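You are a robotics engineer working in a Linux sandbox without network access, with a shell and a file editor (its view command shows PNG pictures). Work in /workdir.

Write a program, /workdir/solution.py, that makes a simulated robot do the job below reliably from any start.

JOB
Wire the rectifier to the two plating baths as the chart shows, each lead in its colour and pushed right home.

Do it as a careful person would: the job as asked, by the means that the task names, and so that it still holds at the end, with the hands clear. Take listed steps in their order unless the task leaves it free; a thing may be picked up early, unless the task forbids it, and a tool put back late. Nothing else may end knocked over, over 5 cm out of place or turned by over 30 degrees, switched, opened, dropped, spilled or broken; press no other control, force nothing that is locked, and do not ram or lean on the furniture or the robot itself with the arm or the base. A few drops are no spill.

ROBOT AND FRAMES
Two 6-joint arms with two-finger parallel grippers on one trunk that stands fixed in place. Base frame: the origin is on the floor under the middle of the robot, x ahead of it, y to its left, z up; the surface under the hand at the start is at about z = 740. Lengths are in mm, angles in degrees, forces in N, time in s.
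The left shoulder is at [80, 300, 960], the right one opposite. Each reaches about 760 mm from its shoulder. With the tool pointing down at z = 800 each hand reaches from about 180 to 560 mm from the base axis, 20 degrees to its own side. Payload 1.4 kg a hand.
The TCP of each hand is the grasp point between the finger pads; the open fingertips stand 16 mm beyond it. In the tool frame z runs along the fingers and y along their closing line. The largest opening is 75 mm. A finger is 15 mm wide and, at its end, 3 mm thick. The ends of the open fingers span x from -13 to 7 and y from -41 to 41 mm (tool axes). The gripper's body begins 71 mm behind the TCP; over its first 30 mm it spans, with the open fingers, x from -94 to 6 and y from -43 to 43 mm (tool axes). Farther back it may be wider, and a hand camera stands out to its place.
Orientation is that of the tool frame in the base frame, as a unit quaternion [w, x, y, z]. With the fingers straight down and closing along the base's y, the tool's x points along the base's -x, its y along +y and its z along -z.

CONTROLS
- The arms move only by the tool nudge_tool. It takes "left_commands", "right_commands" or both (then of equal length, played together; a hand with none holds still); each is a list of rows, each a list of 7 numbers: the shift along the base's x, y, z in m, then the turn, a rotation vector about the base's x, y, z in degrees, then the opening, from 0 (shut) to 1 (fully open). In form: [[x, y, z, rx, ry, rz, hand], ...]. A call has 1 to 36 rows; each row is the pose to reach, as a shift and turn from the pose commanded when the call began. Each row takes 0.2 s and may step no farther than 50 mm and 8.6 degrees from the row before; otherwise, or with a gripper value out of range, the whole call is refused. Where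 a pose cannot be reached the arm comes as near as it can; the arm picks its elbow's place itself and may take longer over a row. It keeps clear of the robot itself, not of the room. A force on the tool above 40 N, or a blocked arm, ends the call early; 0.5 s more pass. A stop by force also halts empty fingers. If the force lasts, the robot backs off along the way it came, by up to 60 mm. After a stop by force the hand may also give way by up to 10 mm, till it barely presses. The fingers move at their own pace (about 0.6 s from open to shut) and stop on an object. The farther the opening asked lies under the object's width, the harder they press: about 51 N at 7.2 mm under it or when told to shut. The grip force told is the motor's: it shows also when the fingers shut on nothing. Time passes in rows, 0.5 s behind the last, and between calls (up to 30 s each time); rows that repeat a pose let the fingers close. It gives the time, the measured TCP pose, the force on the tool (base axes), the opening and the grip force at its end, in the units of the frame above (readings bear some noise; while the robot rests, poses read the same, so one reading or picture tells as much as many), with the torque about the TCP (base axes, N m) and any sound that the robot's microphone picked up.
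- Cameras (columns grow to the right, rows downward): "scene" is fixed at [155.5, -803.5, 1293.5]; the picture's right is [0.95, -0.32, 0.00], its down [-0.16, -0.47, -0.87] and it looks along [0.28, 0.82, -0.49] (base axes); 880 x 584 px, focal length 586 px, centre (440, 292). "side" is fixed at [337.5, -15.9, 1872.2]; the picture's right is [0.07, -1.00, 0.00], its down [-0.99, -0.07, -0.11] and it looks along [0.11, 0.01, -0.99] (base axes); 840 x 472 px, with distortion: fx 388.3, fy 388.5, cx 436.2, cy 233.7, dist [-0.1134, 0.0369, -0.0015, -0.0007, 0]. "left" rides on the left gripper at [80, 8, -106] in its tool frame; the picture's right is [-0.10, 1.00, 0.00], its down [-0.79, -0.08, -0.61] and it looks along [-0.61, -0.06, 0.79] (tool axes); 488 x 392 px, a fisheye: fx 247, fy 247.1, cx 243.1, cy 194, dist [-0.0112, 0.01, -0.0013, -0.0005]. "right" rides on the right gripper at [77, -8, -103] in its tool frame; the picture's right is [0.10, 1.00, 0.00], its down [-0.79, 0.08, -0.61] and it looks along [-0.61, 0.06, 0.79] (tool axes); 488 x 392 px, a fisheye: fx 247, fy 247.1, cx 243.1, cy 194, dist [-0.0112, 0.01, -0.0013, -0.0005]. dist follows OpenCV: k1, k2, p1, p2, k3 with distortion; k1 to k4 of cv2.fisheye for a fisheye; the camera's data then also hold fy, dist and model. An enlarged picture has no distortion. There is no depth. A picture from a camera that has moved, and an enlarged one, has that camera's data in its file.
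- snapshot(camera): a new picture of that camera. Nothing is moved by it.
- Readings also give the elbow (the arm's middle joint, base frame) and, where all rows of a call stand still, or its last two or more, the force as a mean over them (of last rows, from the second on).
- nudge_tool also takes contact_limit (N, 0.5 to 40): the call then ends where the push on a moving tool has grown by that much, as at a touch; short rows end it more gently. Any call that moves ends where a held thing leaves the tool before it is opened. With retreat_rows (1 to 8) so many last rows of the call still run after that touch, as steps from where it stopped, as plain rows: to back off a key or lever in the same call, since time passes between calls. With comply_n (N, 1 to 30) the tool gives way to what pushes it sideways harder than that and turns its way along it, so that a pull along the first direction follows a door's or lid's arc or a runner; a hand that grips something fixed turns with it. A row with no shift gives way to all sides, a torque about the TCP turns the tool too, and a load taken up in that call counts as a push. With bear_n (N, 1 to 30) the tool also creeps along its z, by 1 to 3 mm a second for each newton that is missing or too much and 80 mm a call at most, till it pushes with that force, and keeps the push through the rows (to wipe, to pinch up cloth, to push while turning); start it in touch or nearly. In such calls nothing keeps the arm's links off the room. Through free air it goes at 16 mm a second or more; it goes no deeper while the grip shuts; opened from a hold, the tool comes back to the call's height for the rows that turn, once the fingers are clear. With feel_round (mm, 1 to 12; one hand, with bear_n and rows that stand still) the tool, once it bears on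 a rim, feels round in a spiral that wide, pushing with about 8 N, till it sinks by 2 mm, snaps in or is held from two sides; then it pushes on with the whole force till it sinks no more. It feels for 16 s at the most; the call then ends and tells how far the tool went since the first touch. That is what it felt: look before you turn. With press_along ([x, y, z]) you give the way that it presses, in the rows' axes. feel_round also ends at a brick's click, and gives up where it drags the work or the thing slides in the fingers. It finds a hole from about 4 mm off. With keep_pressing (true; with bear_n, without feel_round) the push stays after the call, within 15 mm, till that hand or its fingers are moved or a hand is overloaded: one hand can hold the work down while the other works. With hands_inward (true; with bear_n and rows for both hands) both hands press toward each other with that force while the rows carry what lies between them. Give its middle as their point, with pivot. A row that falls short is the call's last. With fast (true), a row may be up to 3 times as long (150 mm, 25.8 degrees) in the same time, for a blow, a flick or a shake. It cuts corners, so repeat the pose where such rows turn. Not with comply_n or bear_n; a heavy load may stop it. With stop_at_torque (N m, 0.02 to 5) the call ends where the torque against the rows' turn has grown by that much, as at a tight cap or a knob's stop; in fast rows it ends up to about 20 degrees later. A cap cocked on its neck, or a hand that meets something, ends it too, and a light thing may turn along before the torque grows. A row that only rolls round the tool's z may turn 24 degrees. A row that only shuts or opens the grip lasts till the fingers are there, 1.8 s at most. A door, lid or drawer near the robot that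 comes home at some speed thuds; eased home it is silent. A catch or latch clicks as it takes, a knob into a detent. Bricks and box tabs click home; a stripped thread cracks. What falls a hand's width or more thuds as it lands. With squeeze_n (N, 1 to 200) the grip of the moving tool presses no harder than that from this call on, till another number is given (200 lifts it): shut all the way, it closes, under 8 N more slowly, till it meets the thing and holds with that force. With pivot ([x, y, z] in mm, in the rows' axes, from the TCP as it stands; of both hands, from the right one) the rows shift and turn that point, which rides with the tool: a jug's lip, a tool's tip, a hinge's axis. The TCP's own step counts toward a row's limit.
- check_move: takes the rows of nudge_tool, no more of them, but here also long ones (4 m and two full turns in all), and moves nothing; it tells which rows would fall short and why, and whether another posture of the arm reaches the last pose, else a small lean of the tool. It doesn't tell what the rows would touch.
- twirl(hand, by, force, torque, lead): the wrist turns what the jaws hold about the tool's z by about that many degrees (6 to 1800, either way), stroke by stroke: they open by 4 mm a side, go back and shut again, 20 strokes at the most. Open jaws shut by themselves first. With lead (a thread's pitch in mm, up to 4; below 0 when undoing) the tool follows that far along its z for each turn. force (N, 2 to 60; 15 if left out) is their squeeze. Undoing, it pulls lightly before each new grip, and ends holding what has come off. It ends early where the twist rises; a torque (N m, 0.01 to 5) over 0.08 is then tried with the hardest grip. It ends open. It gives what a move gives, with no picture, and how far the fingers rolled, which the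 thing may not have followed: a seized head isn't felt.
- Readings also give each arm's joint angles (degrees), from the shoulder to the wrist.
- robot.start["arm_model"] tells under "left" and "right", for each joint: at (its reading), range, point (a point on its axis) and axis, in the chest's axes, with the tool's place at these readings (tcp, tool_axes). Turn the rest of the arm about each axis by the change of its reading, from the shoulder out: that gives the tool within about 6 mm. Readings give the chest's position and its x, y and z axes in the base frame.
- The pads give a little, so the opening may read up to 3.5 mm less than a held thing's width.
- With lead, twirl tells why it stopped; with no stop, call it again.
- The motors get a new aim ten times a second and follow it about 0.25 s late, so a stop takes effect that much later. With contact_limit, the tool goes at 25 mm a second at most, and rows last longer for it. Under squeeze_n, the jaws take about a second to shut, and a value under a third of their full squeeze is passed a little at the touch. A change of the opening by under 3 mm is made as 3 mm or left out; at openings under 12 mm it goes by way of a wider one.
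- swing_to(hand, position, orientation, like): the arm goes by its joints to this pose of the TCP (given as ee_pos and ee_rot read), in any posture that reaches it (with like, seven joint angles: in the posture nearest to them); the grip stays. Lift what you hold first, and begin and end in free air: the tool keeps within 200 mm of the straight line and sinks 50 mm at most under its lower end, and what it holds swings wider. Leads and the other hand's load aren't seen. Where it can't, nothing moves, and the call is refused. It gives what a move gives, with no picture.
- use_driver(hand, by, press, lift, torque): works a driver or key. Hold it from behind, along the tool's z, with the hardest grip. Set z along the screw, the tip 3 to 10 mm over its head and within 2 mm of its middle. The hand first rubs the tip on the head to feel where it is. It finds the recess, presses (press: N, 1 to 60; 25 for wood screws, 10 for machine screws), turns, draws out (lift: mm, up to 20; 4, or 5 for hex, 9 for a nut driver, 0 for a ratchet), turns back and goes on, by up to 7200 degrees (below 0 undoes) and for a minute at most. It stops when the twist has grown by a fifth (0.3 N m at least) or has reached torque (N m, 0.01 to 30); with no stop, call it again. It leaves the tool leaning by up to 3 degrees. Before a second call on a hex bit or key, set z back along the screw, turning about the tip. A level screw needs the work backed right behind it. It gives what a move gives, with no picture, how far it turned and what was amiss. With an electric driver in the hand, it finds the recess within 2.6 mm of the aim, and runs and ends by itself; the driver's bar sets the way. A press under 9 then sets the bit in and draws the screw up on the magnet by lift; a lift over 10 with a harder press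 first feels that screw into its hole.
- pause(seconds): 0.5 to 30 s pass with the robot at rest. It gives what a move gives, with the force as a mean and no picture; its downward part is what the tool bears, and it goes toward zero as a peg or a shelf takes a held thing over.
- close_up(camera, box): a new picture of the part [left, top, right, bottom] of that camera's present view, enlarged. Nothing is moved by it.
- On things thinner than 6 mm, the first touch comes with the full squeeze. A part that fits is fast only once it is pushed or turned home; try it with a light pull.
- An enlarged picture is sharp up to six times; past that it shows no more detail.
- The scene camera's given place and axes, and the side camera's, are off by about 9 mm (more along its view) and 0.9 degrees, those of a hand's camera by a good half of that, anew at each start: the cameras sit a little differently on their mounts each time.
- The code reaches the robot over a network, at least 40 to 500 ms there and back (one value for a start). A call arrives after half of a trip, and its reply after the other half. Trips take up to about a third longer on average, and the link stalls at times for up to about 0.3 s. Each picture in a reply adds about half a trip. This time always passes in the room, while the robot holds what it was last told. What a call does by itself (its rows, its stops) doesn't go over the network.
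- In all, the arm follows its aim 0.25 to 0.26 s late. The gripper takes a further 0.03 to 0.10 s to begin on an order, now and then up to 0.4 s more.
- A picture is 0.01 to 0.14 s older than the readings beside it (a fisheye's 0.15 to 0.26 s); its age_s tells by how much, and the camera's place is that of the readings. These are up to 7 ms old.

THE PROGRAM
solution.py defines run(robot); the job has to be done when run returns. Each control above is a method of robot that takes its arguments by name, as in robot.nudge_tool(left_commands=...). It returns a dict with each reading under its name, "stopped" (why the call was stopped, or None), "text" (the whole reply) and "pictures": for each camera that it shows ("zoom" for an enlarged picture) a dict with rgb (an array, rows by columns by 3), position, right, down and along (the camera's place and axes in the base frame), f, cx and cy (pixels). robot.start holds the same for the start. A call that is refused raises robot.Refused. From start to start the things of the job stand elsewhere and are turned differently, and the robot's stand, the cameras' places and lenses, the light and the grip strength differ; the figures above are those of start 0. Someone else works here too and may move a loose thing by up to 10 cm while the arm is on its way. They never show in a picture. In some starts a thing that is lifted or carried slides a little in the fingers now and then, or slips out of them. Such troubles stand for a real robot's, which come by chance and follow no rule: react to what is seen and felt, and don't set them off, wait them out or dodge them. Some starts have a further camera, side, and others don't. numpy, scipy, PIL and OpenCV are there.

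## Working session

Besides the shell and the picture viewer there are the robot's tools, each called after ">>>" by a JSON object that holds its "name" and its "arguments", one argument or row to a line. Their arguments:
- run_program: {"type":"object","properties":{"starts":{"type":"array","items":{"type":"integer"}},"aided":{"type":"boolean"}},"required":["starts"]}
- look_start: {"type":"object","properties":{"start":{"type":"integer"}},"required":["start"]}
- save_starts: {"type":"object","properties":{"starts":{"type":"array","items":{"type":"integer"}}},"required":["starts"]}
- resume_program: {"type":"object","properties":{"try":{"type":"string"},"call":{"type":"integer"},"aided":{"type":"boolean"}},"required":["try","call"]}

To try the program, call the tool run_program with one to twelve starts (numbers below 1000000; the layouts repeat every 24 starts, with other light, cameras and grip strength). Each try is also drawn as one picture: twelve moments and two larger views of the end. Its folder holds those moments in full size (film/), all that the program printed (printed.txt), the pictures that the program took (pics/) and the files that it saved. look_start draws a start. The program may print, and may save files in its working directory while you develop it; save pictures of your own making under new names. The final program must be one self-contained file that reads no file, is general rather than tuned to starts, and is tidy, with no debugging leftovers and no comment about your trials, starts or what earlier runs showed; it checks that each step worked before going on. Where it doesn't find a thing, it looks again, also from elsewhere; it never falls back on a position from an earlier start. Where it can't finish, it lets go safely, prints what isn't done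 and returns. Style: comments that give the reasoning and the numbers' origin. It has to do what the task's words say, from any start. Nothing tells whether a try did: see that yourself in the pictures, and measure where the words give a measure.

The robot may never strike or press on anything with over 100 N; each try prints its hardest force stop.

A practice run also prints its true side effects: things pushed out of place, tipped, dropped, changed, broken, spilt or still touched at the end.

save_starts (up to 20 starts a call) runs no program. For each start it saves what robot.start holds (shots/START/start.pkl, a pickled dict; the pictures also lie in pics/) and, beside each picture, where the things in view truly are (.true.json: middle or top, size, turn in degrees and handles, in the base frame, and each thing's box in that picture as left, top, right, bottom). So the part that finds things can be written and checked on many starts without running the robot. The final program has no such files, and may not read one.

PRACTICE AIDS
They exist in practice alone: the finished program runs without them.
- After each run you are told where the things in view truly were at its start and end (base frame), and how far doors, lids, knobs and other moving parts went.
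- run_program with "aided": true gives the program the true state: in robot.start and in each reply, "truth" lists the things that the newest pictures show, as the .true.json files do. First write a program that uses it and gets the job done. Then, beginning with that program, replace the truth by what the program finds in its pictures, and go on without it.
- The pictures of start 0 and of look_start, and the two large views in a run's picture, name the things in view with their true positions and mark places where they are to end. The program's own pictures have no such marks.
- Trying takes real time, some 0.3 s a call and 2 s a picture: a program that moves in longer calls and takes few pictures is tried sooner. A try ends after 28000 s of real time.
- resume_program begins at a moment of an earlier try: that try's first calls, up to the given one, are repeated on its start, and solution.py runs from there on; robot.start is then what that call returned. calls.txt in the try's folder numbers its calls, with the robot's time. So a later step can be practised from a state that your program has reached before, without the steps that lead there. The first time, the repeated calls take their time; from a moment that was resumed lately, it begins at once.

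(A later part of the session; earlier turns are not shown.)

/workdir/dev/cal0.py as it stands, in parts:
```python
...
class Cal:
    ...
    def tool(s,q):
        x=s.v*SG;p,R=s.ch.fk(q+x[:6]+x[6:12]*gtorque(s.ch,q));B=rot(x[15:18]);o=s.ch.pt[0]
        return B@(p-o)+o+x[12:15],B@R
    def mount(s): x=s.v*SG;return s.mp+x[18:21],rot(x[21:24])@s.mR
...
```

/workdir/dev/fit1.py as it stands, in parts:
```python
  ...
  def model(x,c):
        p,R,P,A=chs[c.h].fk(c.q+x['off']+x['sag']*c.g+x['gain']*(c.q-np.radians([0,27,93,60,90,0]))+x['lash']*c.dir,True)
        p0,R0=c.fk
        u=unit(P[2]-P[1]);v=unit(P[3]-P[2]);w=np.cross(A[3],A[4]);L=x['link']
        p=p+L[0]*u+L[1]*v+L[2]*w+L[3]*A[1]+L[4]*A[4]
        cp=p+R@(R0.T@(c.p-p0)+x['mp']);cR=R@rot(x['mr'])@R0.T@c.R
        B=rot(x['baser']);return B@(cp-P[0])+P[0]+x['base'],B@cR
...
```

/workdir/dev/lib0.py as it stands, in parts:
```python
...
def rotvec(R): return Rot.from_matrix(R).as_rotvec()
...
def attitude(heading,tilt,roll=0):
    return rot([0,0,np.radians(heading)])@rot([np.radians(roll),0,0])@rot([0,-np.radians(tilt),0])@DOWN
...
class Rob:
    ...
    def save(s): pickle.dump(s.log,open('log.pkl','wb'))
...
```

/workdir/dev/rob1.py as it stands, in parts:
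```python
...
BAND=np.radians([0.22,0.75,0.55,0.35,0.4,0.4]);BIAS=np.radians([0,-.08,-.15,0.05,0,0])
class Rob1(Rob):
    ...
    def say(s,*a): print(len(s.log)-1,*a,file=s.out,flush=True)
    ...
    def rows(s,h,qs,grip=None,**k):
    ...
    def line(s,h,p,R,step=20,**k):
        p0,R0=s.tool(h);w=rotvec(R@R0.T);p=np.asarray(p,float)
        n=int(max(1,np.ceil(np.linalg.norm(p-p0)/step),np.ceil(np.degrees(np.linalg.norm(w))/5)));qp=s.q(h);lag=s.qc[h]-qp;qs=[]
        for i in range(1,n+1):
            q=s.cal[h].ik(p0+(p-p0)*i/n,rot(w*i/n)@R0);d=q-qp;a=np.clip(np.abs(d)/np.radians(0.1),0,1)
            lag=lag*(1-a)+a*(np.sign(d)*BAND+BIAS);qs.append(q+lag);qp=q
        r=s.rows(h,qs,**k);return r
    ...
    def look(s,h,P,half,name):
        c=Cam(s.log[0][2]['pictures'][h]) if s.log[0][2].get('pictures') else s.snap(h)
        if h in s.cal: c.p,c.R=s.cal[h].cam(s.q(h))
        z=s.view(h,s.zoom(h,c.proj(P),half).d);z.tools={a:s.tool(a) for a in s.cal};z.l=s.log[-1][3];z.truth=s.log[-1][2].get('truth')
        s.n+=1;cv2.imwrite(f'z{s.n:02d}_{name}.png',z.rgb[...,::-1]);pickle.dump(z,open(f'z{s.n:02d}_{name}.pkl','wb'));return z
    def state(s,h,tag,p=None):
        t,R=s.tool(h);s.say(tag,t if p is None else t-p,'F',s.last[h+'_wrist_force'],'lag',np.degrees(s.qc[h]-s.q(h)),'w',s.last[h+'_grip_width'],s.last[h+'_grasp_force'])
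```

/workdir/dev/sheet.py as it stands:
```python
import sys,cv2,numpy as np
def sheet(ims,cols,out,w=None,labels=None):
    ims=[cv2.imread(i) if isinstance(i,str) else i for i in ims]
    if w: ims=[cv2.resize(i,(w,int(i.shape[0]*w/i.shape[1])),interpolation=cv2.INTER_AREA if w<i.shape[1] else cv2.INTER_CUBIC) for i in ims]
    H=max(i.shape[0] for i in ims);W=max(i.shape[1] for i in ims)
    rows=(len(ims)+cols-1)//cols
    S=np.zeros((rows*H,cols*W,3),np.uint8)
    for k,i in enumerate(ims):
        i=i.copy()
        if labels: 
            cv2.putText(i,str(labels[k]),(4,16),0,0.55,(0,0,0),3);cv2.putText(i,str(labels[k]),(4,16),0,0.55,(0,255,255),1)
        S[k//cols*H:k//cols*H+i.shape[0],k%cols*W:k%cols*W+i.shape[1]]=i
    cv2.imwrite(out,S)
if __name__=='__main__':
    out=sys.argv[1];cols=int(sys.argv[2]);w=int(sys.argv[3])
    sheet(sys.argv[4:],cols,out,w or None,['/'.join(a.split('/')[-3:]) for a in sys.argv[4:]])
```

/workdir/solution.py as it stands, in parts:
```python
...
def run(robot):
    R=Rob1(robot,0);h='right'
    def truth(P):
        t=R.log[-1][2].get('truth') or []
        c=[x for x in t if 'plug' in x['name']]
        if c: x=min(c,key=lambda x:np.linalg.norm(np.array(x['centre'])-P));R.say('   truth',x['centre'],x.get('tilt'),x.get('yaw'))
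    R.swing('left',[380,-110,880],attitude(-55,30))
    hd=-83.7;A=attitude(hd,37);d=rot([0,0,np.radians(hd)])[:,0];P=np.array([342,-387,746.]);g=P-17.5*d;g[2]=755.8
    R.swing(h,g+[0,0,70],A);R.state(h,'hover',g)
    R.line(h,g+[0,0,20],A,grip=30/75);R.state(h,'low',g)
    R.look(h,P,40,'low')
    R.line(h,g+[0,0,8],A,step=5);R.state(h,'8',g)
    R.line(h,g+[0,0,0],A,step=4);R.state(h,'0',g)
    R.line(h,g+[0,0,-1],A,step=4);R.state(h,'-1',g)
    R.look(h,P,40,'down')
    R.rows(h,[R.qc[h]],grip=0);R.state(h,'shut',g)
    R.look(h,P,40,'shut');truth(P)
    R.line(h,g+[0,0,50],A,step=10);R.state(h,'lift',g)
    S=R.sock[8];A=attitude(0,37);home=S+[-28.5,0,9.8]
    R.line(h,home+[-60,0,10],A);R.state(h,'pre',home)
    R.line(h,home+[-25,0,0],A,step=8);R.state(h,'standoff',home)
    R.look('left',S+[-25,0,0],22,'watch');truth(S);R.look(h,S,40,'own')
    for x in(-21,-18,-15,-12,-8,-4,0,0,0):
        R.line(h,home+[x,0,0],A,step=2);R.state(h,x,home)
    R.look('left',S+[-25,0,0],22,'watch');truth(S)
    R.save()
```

```bash
cd /workdir && cat > dev/zs.py <<'E'
import sys,glob;sys.path.insert(0,'/workdir/dev')
from sheet import *
d=sorted(glob.glob('runs/*'))[-1] if len(sys.argv)<2 else sys.argv[1]
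print(open(d+'/out.txt').read())
F=sorted(glob.glob(d+'/z*.png'))
sheet([(255*(cv2.imread(f)[::-1,::-1]/255.)**0.7).astype(np.uint8) for f in F],3 if len(F)<7 else 4,'v/a.png',400,[f.split('/')[-1] for f in F])
E
python3 dev/zs.py
```

```text
2 hover [ 1.25  1.74 67.96] F [3.9, 1.8, -1.0] lag [-0.15 -0.71  0.49 -0.09  0.38  0.31] w 75.1 0.1
3 low [-1.56  0.19 20.59] F [0.2, 0.5, 2.6] lag [-0.11  1.    0.18 -0.48  0.65  0.61] w 30.2 0.2
5 8 [-2.22  1.06  7.18] F [0.2, 0.4, 2.1] lag [ 0.07  0.7   0.17 -0.52  0.67  0.15] w 30.2 0.0
6 0 [-2.56 -0.18  3.06] F [-3.4, 1.1, 7.8] lag [-0.02  1.39  0.1  -1.52  0.42 -0.09] w 30.2 0.1
7 -1 [-2.47  0.13  3.04] F [-3.3, 0.1, 8.3] lag [-0.18  1.49  0.2  -1.76 -0.02  0.31] w 30.2 0.0
9 shut [ 0.79 -0.38  2.95] F [-2.3, -0.3, 6.8] lag [-0.13  1.41  0.19 -0.82 -0.11  0.33] w 11.0 51.1
10    truth [344.0, -386.0, 746.0] 90 -174.0
11 lift [ 0.7  -0.25 50.18] F [-0.2, -0.4, -3.1] lag [-0.25 -0.88 -0.64  0.48 -0.55 -0.16] w 11.0 50.5
12 pre [-59.46   0.56  10.48] F [-3.6, 0.2, 1.1] lag [-0.36  0.62 -0.35 -0.07 -0.54 -0.37] w 11.0 51.2
13 standoff [-24.23  -0.05  -0.54] F [-4.8, 0.8, 1.3] lag [-0.28  0.38 -0.21 -0.07 -0.56 -0.32] w 11.0 51.0
14    truth [506.0, -295.0, 782.0] 89 10.0
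16 -21 [-19.14  -0.41  -0.27] F [-5.2, 1.6, 1.0] lag [-0.16  0.32 -0.12 -0.38 -0.32  0.02] w 11.0 50.9
17 -18 [-18.99   0.27  -2.02] F [-5.5, -0.1, 1.2] lag [ 0.13  0.41 -0.72  0.09  0.33  0.07] w 11.0 51.0
18 -15 [-18.93  -0.56  -2.93] F [-4.6, 0.4, 0.9] lag [ 0.05  0.5  -0.73 -0.45  0.24 -0.03] w 11.0 51.1
19 -12 [-18.37   0.21  -4.57] F [-4.1, 1.0, 1.2] lag [ 0.05  0.39 -0.6  -1.93 -0.18  0.02] w 11.0 51.8
20 -8 [-18.14  -0.29  -6.34] F [-5.6, -0.3, 1.9] lag [-0.02  0.5  -1.02 -2.24 -0.13  0.05] w 11.0 50.6
21 -4 [-17.84   0.23  -7.55] F [-6.4, -0.4, 1.3] lag [-0.05  0.64 -1.22 -2.95 -0.2  -0.07] w 11.0 50.9
22 0 [-17.62  -0.34  -9.78] F [-8.2, 0.3, 1.3] lag [-0.1   0.57 -1.33 -3.67 -0.15 -0.25] w 11.0 50.8
23 0 [-17.32  -0.17  -8.93] F [-3.7, -0.1, 0.4] lag [-0.04 -0.4  -1.01 -4.18 -0.11 -0.16] w 11.0 51.0
24 0 [-17.25   0.03  -8.72] F [-3.6, 0.4, 0.4] lag [-0.05 -0.64 -0.98 -4.25  0.1   0.15] w 11.0 51.1
25    truth [511.0, -295.0, 772.0] 85 -1.0
```

View /workdir/v/a.png

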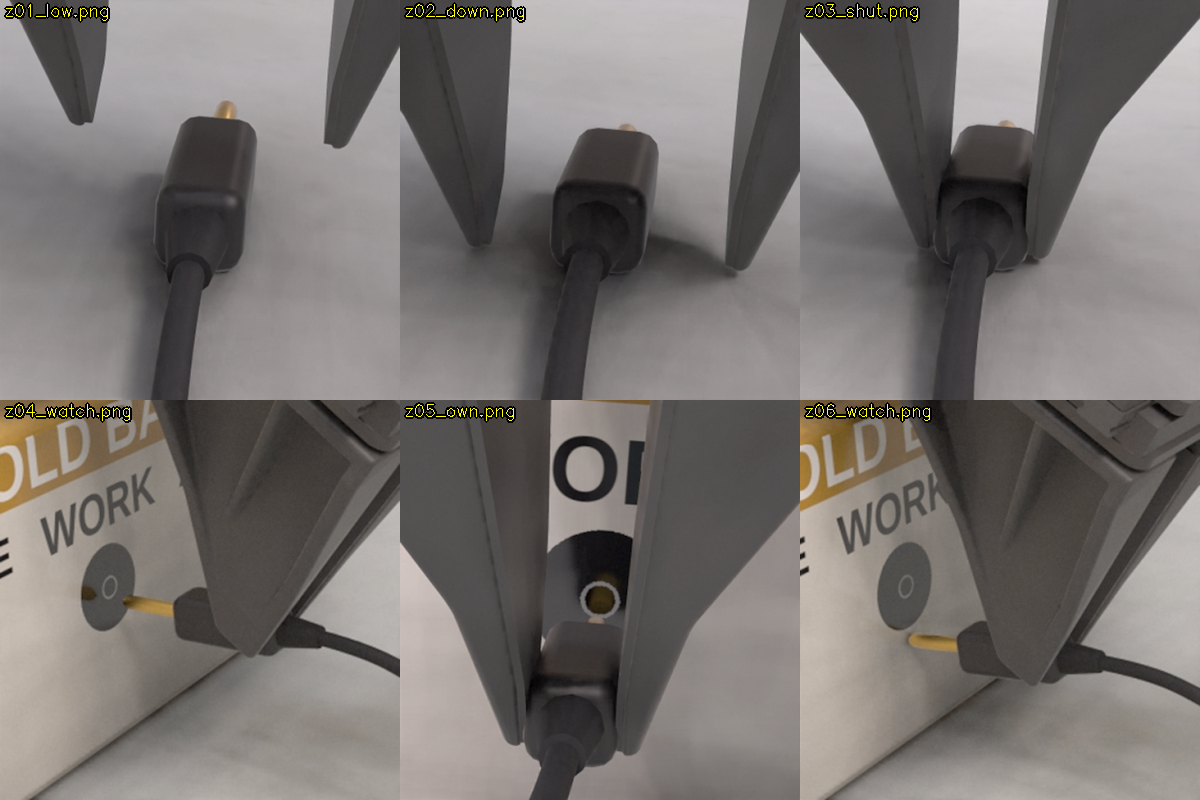

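```bash
cd /workdir && python3 - <<'E'
s=open('solution.py').read()
s=s[:s.index("    S=R.sock[8]")].replace("    R.look(h,P,40,'low')\n","").replace("    R.look(h,P,40,'down')\n","").replace("R.look(h,P,40,'shut');","")
s+='''    S=R.sock[8];A=attitude(0,37);home=S+[-28.5,0,13.0]
    R.line(h,home+[-60,0,10],A);R.state(h,'pre',home)
    R.line(h,home+[-25,0,0],A,step=8);R.state(h,'standoff',home)
    for x in(-22,-19,-16):
        R.line(h,home+[x,0,0],A,step=2);R.state(h,x,home)
    R.look('left',S+[-25,0,0],22,'watch');truth(S)
    KP=np.array([80,80,80,10,10,10.])
    for F in(2,4,6,8,10,12,14,16,18,20,22,24,26,20,10,0):
        x=min(0,(R.tool(h)[0]-home)[0]+2);q=R.cal[h].ik(home+[x,0,0],A);J=R.ch[h].jac(q)
        qt=q+J[0]*F/1000/KP+(np.sign(np.linalg.solve(J,np.eye(6)[0]))*BAND if F else 0)+BIAS;q0=R.qc[h];n=2+int(np.degrees(np.abs(qt-q0).max())/3)
        r=R.rows(h,[q0+(qt-q0)*i/n for i in range(1,n+1)]);R.state(h,f'F{F}',home);R.say('     rot',np.degrees(rotvec(R.tool(h)[1]@A.T)),r[h+'_wrist_torque'])
        if F in(6,12,18,26,0) or r['stopped']: R.look('left',S+[-25,0,0],22,f'F{F}');truth(S)
        if r['stopped']: break
    R.save()
'''
open('solution.py','w').write(s)
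E
```

```text
(no output)
```

>>> {"name": "run_program", "arguments": {
  "starts": [0],
  "aided": true
}}

```text
start 0: the program ran to its end; ended at 35 s after 30 calls; force stops 0; side effects: line black3 b is still touched; picture: runs/008_start0/film.png
truly, at the start (base frame, mm): red lead middle [512.0, 157.0, 743.0]; red plug middle [503.0, 406.0, 746.0], turned 156.0 degrees; red plug middle [505.0, -95.0, 746.0], turned -1.0 degrees; black lead middle [378.0, 120.0, 742.0]; black plug middle [388.0, 352.0, 746.0], turned 152.0 degrees; black plug middle [337.0, -119.0, 746.0], turned 95.0 degrees; yellow lead middle [501.0, 70.0, 743.0]; yellow plug middle [483.0, 312.0, 746.0], turned -31.0 degrees; yellow plug middle [484.0, -179.0, 746.0], turned 113.0 degrees; black lead middle [316.0, -136.0, 742.0]; black plug middle [289.0, 115.0, 746.0], turned 88.0 degrees; black plug middle [342.0, -387.0, 746.0], turned 78.0 degrees; red lead middle [383.0, 16.0, 743.0]; red plug middle [299.0, 231.0, 746.0], turned 28.0 degrees; red plug middle [342.0, -223.0, 746.0], turned 71.0 degrees
truly, at the end (base frame, mm): red lead middle [512.0, 157.0, 743.0]; red plug middle [503.0, 406.0, 746.0], turned 156.0 degrees; red plug middle [505.0, -95.0, 746.0], turned -1.0 degrees; black lead middle [378.0, 120.0, 742.0]; black plug middle [388.0, 352.0, 746.0], turned 152.0 degrees; black plug middle [336.0, -119.0, 746.0], turned 142.0 degrees; yellow lead middle [501.0, 70.0, 743.0]; yellow plug middle [483.0, 312.0, 746.0], turned -31.0 degrees; yellow plug middle [484.0, -179.0, 746.0], turned 113.0 degrees; black lead middle [361.0, -147.0, 754.0]; black plug middle [292.0, 87.0, 746.0], turned 37.0 degrees; black plug middle [529.0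, -295.0, 785.0], turned -26.0 degrees; red lead middle [383.0, 16.0, 743.0]; red plug middle [299.0, 231.0, 746.0], turned 28.0 degrees; red plug middle [342.0, -223.0, 746.0], turned 49.0 degrees
```

```bash
cd /workdir && python3 dev/zs.py | tail -n +8
```

```text
8 lift [ 1.19  0.04 49.98] F [1.2, 0.8, -2.9] lag [-0.1  -1.06 -0.4   0.22 -0.48 -0.08] w 11.0 50.6
9 pre [-59.83  -0.21  10.21] F [0.4, 1.7, -0.9] lag [-0.21  0.65 -0.55  0.18 -0.43 -0.37] w 11.0 51.4
10 standoff [-24.62   0.31  -0.15] F [-3.8, -0.3, 0.4] lag [-0.25  0.57 -0.54  0.28 -0.39 -0.35] w 11.0 50.6
11 -22 [-20.54  -1.28  -0.52] F [-4.7, 1.2, 0.9] lag [-0.06  0.3  -0.1  -0.03 -0.18 -0.11] w 11.0 50.6
12 -19 [-18.29   0.16   0.33] F [-3.0, -0.9, 1.6] lag [ 0.22  0.53 -0.53 -0.3   0.08  0.1 ] w 11.0 50.9
13 -16 [-17.58   0.02  -0.66] F [-6.3, -0.9, 0.1] lag [ 0.19  0.77 -1.    0.45  0.21 -0.01] w 11.0 51.3
14    truth [512.0, -296.0, 786.0] 90 -11.0
15 F2 [-13.52   0.4   -0.32] F [-0.2, 0.5, 0.1] lag [-0.14  0.07 -0.77 -2.21  0.04 -0.16] w 11.0 51.4
15      rot [ 0.2  -0.06  0.35] [-0.03, 0.09, 0.08]
16 F4 [-11.7    0.31  -0.2 ] F [-10.6, 1.1, -0.3] lag [-0.12  0.19 -1.89 -4.61  0.11 -0.15] w 11.0 50.8
16      rot [0.24 0.   0.37] [-0.04, 0.0, 0.05]
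17 F6 [-9.36 -0.32  0.26] F [-9.3, 0.6, -1.0] lag [-0.04  0.   -2.54 -6.89  0.13 -0.16] w 11.0 51.2
17      rot [ 0.26 -0.22  0.27] [-0.02, 0.05, -0.01]
18    truth [519.0, -295.0, 785.0] 90 -36.0
19 F8 [-6.17 -0.07  0.25] F [-8.6, 0.2, -0.6] lag [-0.09 -0.28 -3.2  -8.99  0.11 -0.16] w 11.0 50.5
19      rot [ 0.23 -0.51  0.29] [-0.03, 0.26, -0.02]
20 F10 [-3.84 -0.44  0.49] F [-16.3, 0.4, 1.5] lag [ -0.05  -0.36  -3.95 -11.53   0.11  -0.14] w 11.0 51.1
20      rot [ 0.22 -0.48  0.26] [0.06, 0.1, -0.04]
21 F12 [-2.26  0.2   0.88] F [-21.7, -0.9, 0.9] lag [ -0.13  -0.45  -4.56 -14.27   0.15  -0.12] w 11.0 50.7
21      rot [ 0.24 -0.36  0.35] [0.05, -0.06, -0.02]
22    truth [524.0, -295.0, 785.0] 89 -24.0
23 F14 [-0.46 -0.15  1.63] F [-21.6, 1.2, -1.3] lag [ -0.09  -0.61  -5.05 -16.92   0.17  -0.15] w 11.0 51.3
23      rot [ 0.27 -0.39  0.28] [-0.03, 0.08, 0.01]
24 ['heard: snap']
24 F16 [ 3.28 -0.39  1.38] F [-21.4, -0.1, -0.7] lag [ -0.03  -1.37  -4.89 -19.41   0.27  -0.13] w 11.0 51.2
24      rot [ 0.32 -0.62  0.28] [-0.07, -0.05, -0.09]
25 F18 [ 3.82 -0.17  1.89] F [-17.8, 1.5, 0.1] lag [ -0.11  -1.58  -5.46 -21.82   0.16  -0.13] w 11.0 51.4
25      rot [ 0.23 -0.77  0.27] [0.06, 0.24, -0.07]
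26    truth [529.0, -295.0, 785.0] 89 -35.0
27 F20 [ 4.45 -0.48  2.29] F [-22.7, 0.6, -1.4] lag [ -0.02  -1.82  -5.96 -24.29   0.33  -0.16] w 11.0 50.6
27      rot [ 0.38 -0.89  0.24] [-0.05, 0.01, -0.1]
28 F22 [ 4.91 -0.49  2.53] F [-24.3, 0.9, -1.5] lag [ -0.02  -2.08  -6.45 -26.81   0.34  -0.16] w 11.0 51.6
28      rot [ 0.38 -0.96  0.24] [-0.05, -0.01, -0.09]
29 STOP stopped in row 2 (right hand): the arm was blocked; the commanded pose is now the measured one
29 ['stops so far: 1', 'stopped in row 2 (right hand): the arm was blocked; the commanded pose is now the measured one']
29 F24 [-0.81  0.26 -0.13] F [-0.9, 1.9, -2.8] lag [ -0.12  -2.31  -6.91 -31.03   0.33  -0.3 ] w 11.0 51.3
29      rot [0.44 0.62 0.19] [-0.05, 0.32, -0.02]
30    truth [529.0, -295.0, 785.0] 89 -26.0
```

View /workdir/v/a.png

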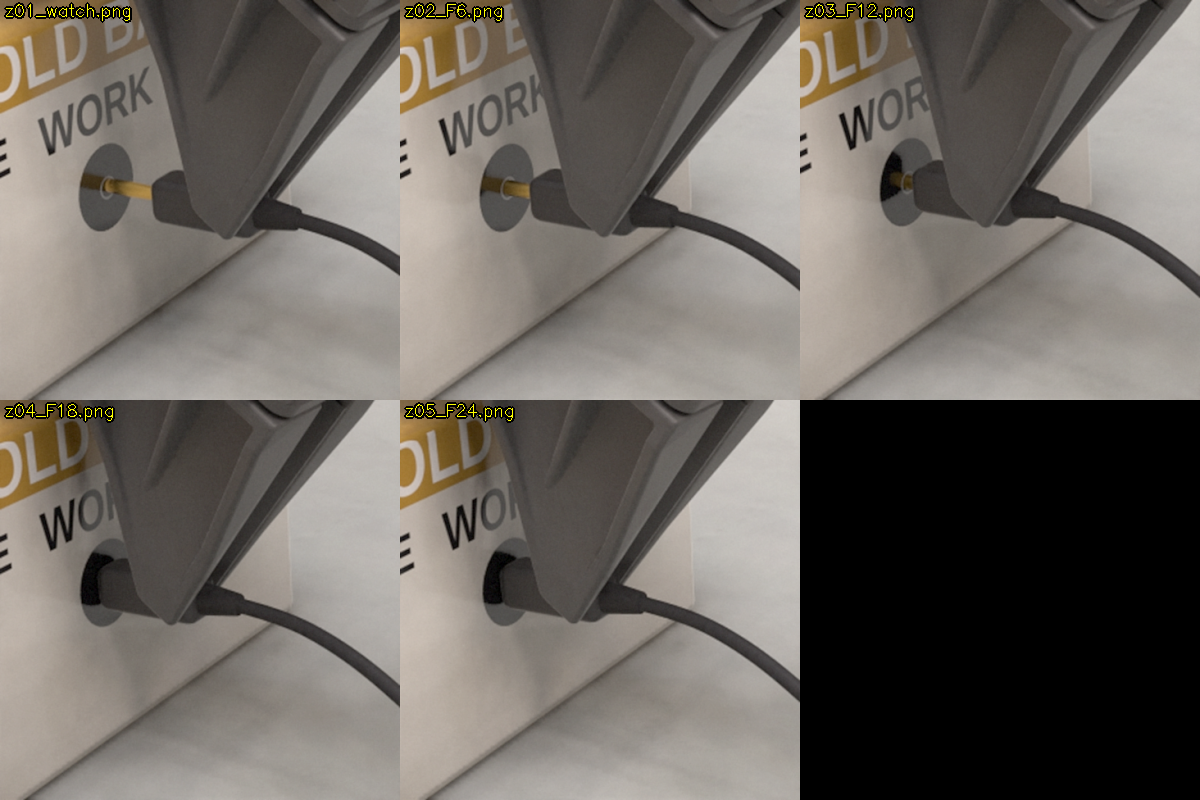

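```bash
cd /workdir && mkdir -p dev/parts
cat > dev/parts/a_head.py <<'E'
"""Wires the rectifier to the two plating baths with five banana-plug leads.

The arms first calibrate themselves on the row of sockets and on the plugs. Then, end by end, one
hand takes a plug from behind and holds it before its socket, the other hand's camera looks on from
the side, and the plug is lined up and pushed straight in until it snaps home.

Lengths are in mm and forces in N. Headings, tilts and rolls are in degrees, joint angles in radians.
"""
import itertools
from collections import namedtuple

import cv2
import numpy as np
from scipy import ndimage, sparse
from scipy.optimize import least_squares
from scipy.sparse.csgraph import dijkstra
from scipy.spatial.transform import Rotation

# ---------------------------------------------------------------------------------------------------
# The things of the job. Their sizes were triangulated from hand-camera pictures; where they stand is
# found anew in each run.
# ---------------------------------------------------------------------------------------------------
BENCH = 740.0

# The three units are screwed down with their panels in one plane. Each socket: its colour and how
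# far it lies to the left of the rectifier's middle.
SOCKETS = {
    "degreasing anode": ("red", 321.5), "degreasing work": ("black", 251.3),
    "A+": ("red", 112.5), "A-": ("black", 56.25), "B+": ("red", 0.0), "B-": ("black", -56.25),
    "temp": ("yellow", -112.5),
    "gold probe": ("yellow", -238.0), "gold work": ("black", -296.3), "gold anode": ("red", -354.6),
}
SOCKET_HEIGHT = 45.5
DISC_RADIUS = 11.2      # the coloured disc round each hole
RING_RADIUS = 2.7       # the bright metal rim of the hole

# The lines of the chart: the lead's colour and the two sockets that it joins.
CHART = (
    ("red", "A+", "degreasing anode"),
    ("black", "A-", "degreasing work"),
    ("red", "B+", "gold anode"),
    ("black", "B-", "gold work"),
    ("yellow", "temp", "gold probe"),
)
COLOURS = ("red", "black", "yellow")

# A plug, measured from the middle of its square body: the body is 30 x 12 x 12, the pin 18 x 4, and
# a sleeve of 10 leads into the cord.
BODY_HALF, BODY_RADIUS = 15.0, 6.0
PIN_LENGTH, PIN_RADIUS = 18.0, 2.0
TAIL = 25.0
CORD_LENGTH = 450.0
PLUG_Z = BENCH + BODY_RADIUS

UP = np.array([0.0, 0.0, 1.0])
TOOL_DOWN = np.diag([-1.0, 1.0, -1.0])


class Trouble(Exception):
    """A step did not work; the message says which."""


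def unit(v):
    v = np.asarray(v, float)
    return v / np.linalg.norm(v, axis=-1, keepdims=True)


def distance(a, b):
    return float(np.linalg.norm(np.subtract(a, b)))


def turn(vector):
    """The rotation matrix of a rotation vector."""
    return cv2.Rodrigues(np.asarray(vector, float))[0]


def turn_vector(matrix):
    return Rotation.from_matrix(matrix).as_rotvec()


def wrap(degrees):
    return (degrees + 180.0) % 360.0 - 180.0


def level(heading):
    """The level unit vector with this heading."""
    return np.array([np.cos(np.radians(heading)), np.sin(np.radians(heading)), 0.0])


def heading_of(v):
    return float(np.degrees(np.arctan2(v[1], v[0])))


def attitude(heading, tilt, roll=0.0):
    """Tool axes with the fingers swung forward from straight down by tilt, then rolled about the heading."""
    h, t, r = np.radians([heading, tilt, roll])
    return turn([0, 0, h]) @ turn([r, 0, 0]) @ turn([0, -t, 0]) @ TOOL_DOWN


def round_kernel(size):
    return cv2.getStructuringElement(cv2.MORPH_ELLIPSE, (int(size) | 1, int(size) | 1))


def ramp(x, low, high):
    """0 at low, 1 at high, straight between."""
    return np.clip((x - low) / (high - low), 0.0, 1.0)
E
cat > dev/parts/b_arm.py <<'E'
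# ---------------------------------------------------------------------------------------------------
# Cameras and arms
# ---------------------------------------------------------------------------------------------------
class View:
    """A picture of a hand camera (fisheye or enlarged) with the camera's place and axes."""

    def __init__(self, picture, place, axes):
        self.rgb = picture["rgb"]
        self.place, self.axes = place, axes
        self.focal = np.array([picture["f"], picture.get("fy", picture["f"])])
        self.centre = np.array([picture["cx"], picture["cy"]])
        self.fisheye = picture["dist"] if picture.get("model") == "fisheye" else None

    def _stretch(self, angle):
        return 1 + sum(k * angle ** (2 * i + 2) for i, k in enumerate(self.fisheye))

    def project(self, points):
        local = (np.asarray(points, float) - self.place) @ self.axes
        if self.fisheye is None:
            scale = 1 / np.maximum(local[..., 2], 1e-3)
        else:
            off_axis = np.hypot(local[..., 0], local[..., 1]) + 1e-9
            angle = np.arctan2(off_axis, local[..., 2])
            scale = angle * self._stretch(angle) / off_axis
        return local[..., :2] * scale[..., None] * self.focal + self.centre

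    def bearing(self, pixel):
        """The unit ray through a pixel, in the camera's own axes."""
        x = (np.asarray(pixel, float) - self.centre) / self.focal
        if self.fisheye is None:
            return unit([x[0], x[1], 1.0])
        angle = radius = np.hypot(*x) + 1e-9
        for _ in range(5):
            angle = radius / self._stretch(angle)
        return np.r_[x * np.sin(angle) / radius, np.cos(angle)]

    def meet(self, pixel, point, normal):
        """Where the ray through a pixel meets a plane."""
        ray = self.axes @ self.bearing(pixel)
        return self.place + ray * ((point - self.place) @ normal) / (ray @ normal)

    def sample(self, points, image=None):
        """The picture (or another image of its size) read at a grid of points; 0 outside it."""
        pixels = self.project(points).astype(np.float32)
        image = self.rgb if image is None else image
        return cv2.remap(image.astype(np.float32), pixels[..., 0], pixels[..., 1], cv2.INTER_LINEAR)


class Chain:
    """The nominal kinematics of one arm, from robot.start["arm_model"]."""

    JOINTS = [0, 1, 3, 4, 5, 6]     # the third of the seven readings belongs to no moving joint

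    def __init__(self, model, chest):
        self.at = np.radians(model["at"])[self.JOINTS]
        self.range = np.radians(model["range"])[self.JOINTS]
        self.points = np.array(model["point"])[self.JOINTS] + chest
        self.axes = unit(np.array(model["axis"])[self.JOINTS])
        self.tcp = np.array(model["tcp"]) + chest
        self.tool = Rotation.from_matrix(np.array(model["tool_axes"]).T).as_matrix()

        # The last two axes cross in the wrist, and the three before them are parallel. So the arm
        # is a plane linkage on a turntable, which can be solved in closed form.
        base, shoulder, elbow, knuckle = self.points[:4]
        wrist = self.points[5] + self.axes[5] * ((self.points[4] - self.points[5]) @ self.axes[5])
        self.wrist = self.tool.T @ (wrist - self.tcp)
        self.links = distance(elbow, shoulder), distance(knuckle, elbow), distance(wrist, knuckle)
        self.shoulder = distance(shoulder[:2], base[:2]), shoulder[2]
        self.zero = self._angles(self.tcp, self.tool)
        across, back = unit(np.cross(UP, wrist - base)), -self.tool[:, 2]
        self.signs = np.sign(np.sum(self.axes * [UP, across, across, across, np.cross(across, back), back], 1))

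    def forward(self, q):
        """The TCP, the tool's axes, and a point and the direction of each joint's axis."""
        rotation, shift, points, axes = np.eye(3), np.zeros(3), [], []
        for point, axis, angle in zip(self.points, self.axes, q - self.at):
            points.append(rotation @ point + shift)
            axes.append(rotation @ axis)
            rotation = rotation @ turn(axis * angle)
            shift = points[-1] - rotation @ point
        return rotation @ self.tcp + shift, rotation @ self.tool, np.array(points), np.array(axes)

    def jacobian(self, q):
        tcp, _, points, axes = self.forward(q)
        return np.vstack([np.cross(axes, tcp - points).T, axes.T])

    def _angles(self, tcp, tool):
        upper, fore, hand = self.links
        wrist = tcp + tool @ self.wrist
        out = wrist - self.points[0]
        swing = np.arctan2(out[1], out[0])
        m = turn([0, 0, -swing]) @ tool @ TOOL_DOWN
        pitch, yaw, roll = np.arctan2(m[0, 2], m[2, 2]), np.arcsin(-m[1, 2]), np.arctan2(m[1, 0], m[1, 1])
        r = np.hypot(out[0], out[1]) + hand * np.sin(pitch) - self.shoulder[0]
        z = wrist[2] + hand * np.cos(pitch) - self.shoulder[1]
        bend = np.arccos(np.clip((r * r + z * z - upper ** 2 - fore ** 2) / (2 * upper * fore), -1, 1))
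        lean = np.arctan2(r, z) - np.arctan2(fore * np.sin(bend), upper + fore * np.cos(bend))
        return np.array([swing, lean, bend, pitch - lean - bend, yaw, roll])

    def inverse(self, tcp, tool):
        return self.at + self.signs * (self._angles(np.asarray(tcp, float), tool) - self.zero)

    def margin(self, tcp, tool):
        """Degrees left to the nearest joint stop at this pose; below 0 it is out of reach."""
        q = self.inverse(tcp, tool)
        return float(np.degrees(np.minimum(q - self.range[:, 0], self.range[:, 1] - q).min()))


# The joints' readings, and which side (-1 to 1) of its play the first joint rests against. The other
# joints are held to one side by gravity.
Posture = namedtuple("Posture", "q play")


class Arm:
    """One arm with its camera. Poses given to it and by it are true ones, as far as it is calibrated."""

    # Measured by ramping each joint's command to and fro in free air: how far a joint trails its
    # command through friction, how far it hangs off it, and the first joint's play to each side.
    FRICTION = np.radians([0.22, 0.75, 0.55, 0.35, 0.40, 0.40])
    DROOP = np.radians([0.0, -0.08, -0.15, 0.05, 0.0, 0.0])
    PLAY = np.radians(0.15)
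    # N mm per radian of lag; with these a push against a wall leaves the readings where they are.
    STIFFNESS = 1000.0 * np.array([80, 80, 80, 10, 10, 10])

    # The calibration's unknowns and the spread expected of each: joint offsets, sag (per m of lever
    # of the hand's weight), the base's shift and turn, the camera's shift and turn on its mount.
    SPREAD = np.r_[[0.035] * 6, [0.0, 0.02, 0.02, 0.08, 0.08, 0.0], 15, 8, 8, 0.006, 0.02, 0.006,
                   [10] * 3, [0.009] * 3]
    USUAL_SAG = np.array([0.0, 0.015, 0.015, 0.08, 0.08, 0.0])

    def __init__(self, rig, hand):
        start = rig.robot.start
        self.rig, self.hand = rig, hand
        self.side = 1 if hand == "left" else -1
        self.chain = Chain(start["arm_model"][hand], np.array(start["chest position"]))
        self.lens = start["pictures"][hand]
        self.mount = (self.chain.tool.T @ (self.lens["position"] - self.chain.tcp),
                      self.chain.tool.T @ np.array([self.lens[k] for k in ("right", "down", "along")]).T)
        self.errors = np.zeros(len(self.SPREAD))
        self.posture = Posture(self.chain.at, 0.0)
        self.command = self.chain.at    # the joint angles of the pose last commanded
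        self.opening = self.width = 75.0
        self.unhidden = None            # the fisheye's pixels that the open hand leaves free

    # ---- where it is
    def read(self, reply):
        """Takes in a reply. The joints are told to 0.1 degree (1 mm), so the TCP's reading refines them."""
        q = np.radians(reply[self.hand + "_joint angles"])[Chain.JOINTS]
        w, x, y, z = reply[self.hand + "_ee_rot"]
        tcp, tool = self.chain.forward(q)[:2]
        miss = np.r_[reply[self.hand + "_ee_pos"] - tcp,
                     turn_vector(Rotation.from_quat([x, y, z, w]).as_matrix() @ tool.T)]
        weight = 1 / np.r_[[0.06] * 3, [6e-4] * 3]
        q = q + np.linalg.lstsq(np.vstack([self.chain.jacobian(q) * weight[:, None], np.eye(6) / 5e-4]),
                                np.r_[miss * weight, np.zeros(6)], rcond=None)[0]
        self._pass_through(q)
        self.width = reply[self.hand + "_grip_width"]

    def _pass_through(self, q):
        self.posture = Posture(q, np.clip(self.posture.play + (q[0] - self.posture.q[0]) / self.PLAY, -1, 1))

    def pose(self, posture=None):
        """The true TCP and tool axes, now or at another posture."""
        q, play = self.posture if posture is None else posture
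        e = self.errors * self.SPREAD
        tcp, tool, points, axes = self.chain.forward(q)
        lever = (tcp + tool @ (self.chain.wrist + [0, 0, 70]) - points) / 1000
        load = lever[:, 0] * axes[:, 1] - lever[:, 1] * axes[:, 0]
        q = q + e[:6] + (self.USUAL_SAG + e[6:12]) * load
        q[0] -= play * self.PLAY
        tcp, tool = self.chain.forward(q)[:2]
        lean, base = turn(e[15:18]), self.chain.points[0]
        return lean @ (tcp - base) + base + e[12:15], lean @ tool

    def camera_mount(self):
        e = self.errors * self.SPREAD
        return self.mount[0] + e[18:21], turn(e[21:24]) @ self.mount[1]

    def camera(self, posture=None):
        (tcp, tool), (place, axes) = self.pose(posture), self.camera_mount()
        return tcp + tool @ place, tool @ axes

    def joints_for(self, tcp, tool):
        """The readings at which the tool truly has this pose, with the play at its middle."""
        q = self.chain.inverse(tcp, tool)
        for _ in range(4):
            got, got_tool = self.pose(Posture(q, 0.0))
            step = np.linalg.lstsq(self.chain.jacobian(q), np.r_[tcp - got, turn_vector(tool @ got_tool.T)],
                                   rcond=None)[0]
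            q = q + step * min(1.0, 0.2 / (np.abs(step).max() + 1e-9))
        return np.clip(q, *self.chain.range.T)

    # ---- looking
    def snapshot(self):
        picture = self.rig.call("snapshot", camera=self.hand)["pictures"][self.hand]
        return View(picture, *self.camera())

    def enlarge(self, box):
        picture = self.rig.call("close_up", camera=self.hand, box=[int(round(v)) for v in box])
        return View(picture["pictures"]["zoom"], *self.camera())

    def look_at(self, point, radius):
        """An enlarged picture of what lies within radius of a point."""
        wide = View(self.lens, *self.camera())
        size = np.array(wide.rgb.shape[1::-1])
        half = np.clip(wide.focal[0] * radius / distance(point, wide.place), 20, 150)
        middle = np.clip(wide.project(point), half, size - half)
        return self.enlarge([*(middle - half), *(middle + half)])

    # ---- moving
    def swing(self, tcp, tool):
        """A move to an absolute pose, after which the commanded pose is known for certain."""
        q = self.joints_for(tcp, tool)
        tcp, tool = self.chain.forward(q)[:2]
        x, y, z, w = Rotation.from_matrix(tool).as_quat().tolist()
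        self.rig.call("swing_to", hand=self.hand, position=tcp.tolist(), orientation=[w, x, y, z])
        self.command = q

    def send(self, commands, opening=None):
        """Plays joint commands as rows and returns the reply's text."""
        self.opening = self.opening if opening is None else opening
        text = ""
        for first in range(0, len(commands), 36):
            start, start_tool = self.chain.forward(self.command)[:2]
            rows = []
            for q in commands[first:first + 36]:
                tcp, tool = self.chain.forward(q)[:2]
                rows.append(np.r_[(tcp - start) / 1000, np.degrees(turn_vector(tool @ start_tool.T)),
                                  self.opening / 75].tolist())
            reply = self.rig.call("nudge_tool", **{self.hand + "_commands": rows})
            text += reply["text"]
            self.command = q
            if reply["stopped"]:
                self.command = self.posture.q
                raise Stopped(reply["stopped"], text)
        return text

    def _rows_between(self, a, b, pace):
        """Joint steps from a to b, none longer than pace mm or pace / 5 degrees at the tool."""
        poses = [self.chain.forward(a + (b - a) * s)[:2] for s in np.linspace(0, 1, 5)]
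        longest = max(max(distance(p0, p1), 5 * np.degrees(np.linalg.norm(turn_vector(r1 @ r0.T))))
                      for (p0, r0), (p1, r1) in zip(poses, poses[1:]))
        count = max(1, int(np.ceil(4 * longest / pace)))
        return [a + (b - a) * (i + 1) / count for i in range(count)]

    def follow(self, path, opening=None):
        """Goes through joint angles, commanding each joint ahead by what its friction takes."""
        lag, commands, before = np.clip(self.command - self.posture.q, -0.025, 0.025), [], self.command
        for q in path:
            q = q.copy()
            q[0] = np.clip(q[0] + self.PLAY * np.sign(q[0] - self.posture.q[0] + self.posture.play * self.PLAY),
                           *self.chain.range[0]) \
                if abs(q[0] - self.posture.q[0] + self.posture.play * self.PLAY) > 4e-4 else self.posture.q[0]
            step = q - self.posture.q
            moving = ramp(np.abs(step), 0, np.radians(0.1))
            lag = lag + moving * (np.sign(step) * self.FRICTION + self.DROOP - lag)
            commands += self._rows_between(before, q + lag, 41)
            before = q + lag
            self._pass_through(q)
        return self.send(commands, opening)

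    def travel(self, tcp, tool, opening=None):
        """A move by the joints, for free air."""
        return self.follow(self._rows_between(self.posture.q, self.joints_for(tcp, tool), 33), opening)

    def glide(self, tcp, tool=None, pace=15.0, opening=None):
        """A straight move, pace mm a row."""
        start, start_tool = self.pose()
        swing = np.zeros(3) if tool is None else turn_vector(tool @ start_tool.T)
        count = int(np.ceil(max(1, distance(tcp, start) / pace, np.degrees(np.linalg.norm(swing)) / 5)))
        return self.follow([self.joints_for(start + (tcp - start) * s, turn(swing * s) @ start_tool)
                            for s in np.arange(1, count + 1) / count], opening)

    def grip(self, opening):
        """Opens or shuts in place; the rows outlast the fingers' delay and their 0.6 s of travel."""
        return self.send([self.command] * 4, opening)

    def press(self, tcp, tool, force, pace=12.0):
        """Holds a pose while pushing with a force vector.

        The wrist is eight times softer than the shoulder, so a command that is merely shifted ahead
        bends the wrist and drags the tip downward. Each joint is instead given the lag at which it
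        bears its own share of the force.
        """
        q = self.joints_for(tcp, tool)
        q[0] += self.posture.play * self.PLAY
        jacobian = self.chain.jacobian(q)
        rates = np.linalg.lstsq(jacobian, np.r_[force / max(1.0, np.linalg.norm(force)), 0, 0, 0], rcond=None)[0]
        lag = force @ jacobian[:3] / self.STIFFNESS + np.clip(rates / 5e-4, -1, 1) * self.FRICTION + self.DROOP
        return self.send(self._rows_between(self.command, q + lag, pace))


class Stopped(Trouble):
    """The robot ended a move early."""

    def __init__(self, reason, text):
        super().__init__(reason)
        self.text = text


class Rig:
    """The robot's two arms, kept up to date from every reply."""

    def __init__(self, robot):
        self.robot = robot
        self.arms = [Arm(self, "left"), Arm(self, "right")]

    def call(self, control, **arguments):
        reply = getattr(self.robot, control)(**arguments)
        if "left_ee_pos" in reply:
            for arm in self.arms:
                arm.read(reply)
        return reply

    def other(self, arm):
        return self.arms[arm is self.arms[0]]

    def rest(self):
        """A picture is up to 0.26 s older than its readings, so the arms come to rest before one."""
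        self.call("pause", seconds=0.5)
E
cat > dev/build.py <<'E'
import sys,glob
src='\n\n'.join(open(f).read() for f in sorted(glob.glob('/workdir/dev/parts/*.py')))
open('/workdir/dev/core.py','w').write(src)
if len(sys.argv)>1 and sys.argv[1]=='final': open('/workdir/solution.py','w').write(src)
elif len(sys.argv)>1:
    entry=sys.argv[2] if len(sys.argv)>2 else 'core'
    open('/workdir/solution.py','w').write(f"import sys; sys.path.insert(0,'/workdir/dev')\nimport harness, {entry}\ndef run(robot): harness.run(robot, {entry}.run)\n")
E
cat > dev/harness.py <<'E'
"""logs every call to log.pkl (a stream of pickles) and all prints to out.txt"""
import pickle,sys,traceback,time,shutil,numpy as np
np.set_printoptions(precision=2,suppress=True,linewidth=200)
class Logged:
    def __init__(s,r):
        s._r=r;s.start=r.start;s.Refused=r.Refused;s.n=0;s.f=open('log.pkl','wb');pickle.dump(('start',{},dict(r.start)),s.f);s.truth=None
    def __getattr__(s,name):
        def f(**k):
            s.n+=1
            try: r=getattr(s._r,name)(**k)
            except s._r.Refused as e:
                pickle.dump((name,k,str(e)),s.f);print('REFUSED',name,e);raise
            pickle.dump((name,k,dict(r)),s.f);s.f.flush();s.truth=r.get('truth') or s.truth
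            if name not in('snapshot','close_up','check_move'):
                x=[l for l in r['text'].split('\n') if not l.startswith(('left_','right_','left joints','right joints','chest','t:','stops so far'))]
                if x: print('   >',*x)
            return r
        return f
class Out:
    def __init__(s,f,L): s.f=f;s.L=L;s.nl=True
    def write(s,t):
        if s.nl and t: s.f.write(f'{s.L.n:4d} ')
        s.f.write(t);s.nl=t.endswith('\n');s.f.flush()
    def flush(s): pass
def run(robot,fn):
    L=Logged(robot);so=sys.stdout;sys.stdout=Out(open('out.txt','w'),L);t=time.time();shutil.copy('/workdir/dev/core.py','core_used.txt')
    try:
        import probes;probes.install(L)
        fn(L)
    except Exception: print(traceback.format_exc());print('CRASH',file=so)
    print('wall',round(time.time()-t),'cpu',round(time.process_time()));sys.stdout=so;L.f.close()
def load(run):
    with open(run+'/log.pkl','rb') as f:
        while True:
            try: yield pickle.load(f)
            except EOFError: return
class Replay:
    class Refused(Exception): pass
    def __init__(s,run): s.it=load(run);s.start=next(s.it)[2];s.n=0;s.truth=None
    def __getattr__(s,name):
        def f(**k):
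            n,kk,r=next(s.it);s.n+=1;assert n==name,(s.n,n,name)
            if isinstance(r,str): raise s.Refused(r)
            s.truth=r.get('truth') or s.truth
            return r
        return f
E
echo "def install(L): pass" > dev/probes.py
python3 dev/build.py; python3 - <<'E'
import sys,pickle,time;sys.path.insert(0,'/workdir/dev')
from core import *
np.set_printoptions(precision=2,suppress=True,linewidth=200)
for s in(0,6,7):
  st=pickle.load(open(f'shots/{s}/start.pkl','rb'))
  for h in('left','right'):
    ch=Chain(st['arm_model'][h],np.array(st['chest position']))
    p=np.array([380,50,760.]);A=attitude(-40,37,10);q=ch.inverse(p,A);p1,A1=ch.forward(q)[:2];print(p1-p,np.degrees(turn_vector(A1@A.T)),ch.signs,ch.wrist,np.array(ch.links))
for t in(0,10,15):
  for z in (1000,1050,1090): print(t,z,np.array([[ch.margin([x,y,z],attitude(0,t)) for x in(220,260,300,340,380)] for y in(-150,-300)]).round().tolist())
t=time.time();[ch.margin([300,0,800],attitude(0,10)) for i in range(1000)];print(time.time()-t)
E
```

```text
[ 0.03 -0.02 -0.06] [ 0. -0.  0.] [-1.  1.  1.  1.  1.  1.] [ -43.96   -0.01 -166.35] [264.04 252.3   73.97]
[-0.01  0.02  0.06] [ 0. -0. -0.] [ 1.  1.  1.  1. -1. -1.] [ -44.03   -0.01 -166.31] [264.04 252.21  73.95]
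[ 0.02  0.   -0.11] [ 0. -0.  0.] [-1.  1.  1.  1.  1.  1.] [ -43.94   -0.03 -166.28] [263.99 252.25  74.05]
[ 0.02 -0.03 -0.  ] [-0.01  0.   -0.  ] [ 1.  1.  1.  1. -1. -1.] [ -44.04    0.07 -166.37] [264.03 252.23  74.01]
[0.01 0.02 0.04] [ 0. -0.  0.] [-1.  1.  1.  1.  1.  1.] [ -44.03   -0.03 -166.31] [263.98 252.27  73.99]
[-0.01  0.05  0.02] [ 0.01 -0.    0.  ] [ 1.  1.  1.  1. -1. -1.] [ -43.95   -0.01 -166.27] [264.02 252.18  73.98]
0 1000 [[8.0, 8.0, 7.0, 5.0, 1.0], [6.0, 8.0, 8.0, 7.0, 4.0]]
0 1050 [[-4.0, -4.0, -5.0, -8.0, -14.0], [-5.0, -4.0, -4.0, -5.0, -9.0]]
0 1090 [[-13.0, -14.0, -16.0, -22.0, -33.0], [-14.0, -13.0, -14.0, -16.0, -23.0]]
10 1000 [[14.0, 15.0, 16.0, 15.0, 13.0], [12.0, 15.0, 17.0, 17.0, 16.0]]
10 1050 [[2.0, 4.0, 4.0, 3.0, 0.0], [1.0, 4.0, 5.0, 5.0, 4.0]]
10 1090 [[-7.0, -6.0, -6.0, -8.0, -14.0], [-7.0, -5.0, -4.0, -5.0, -7.0]]
15 1000 [[16.0, 19.0, 20.0, 20.0, 19.0], [15.0, 19.0, 21.0, 22.0, 22.0]]
15 1050 [[5.0, 7.0, 8.0, 8.0, 7.0], [5.0, 8.0, 10.0, 11.0, 10.0]]
15 1090 [[-4.0, -2.0, -2.0, -2.0, -5.0], [-4.0, -1.0, 1.0, 1.0, -0.0]]
0.05171036720275879
```

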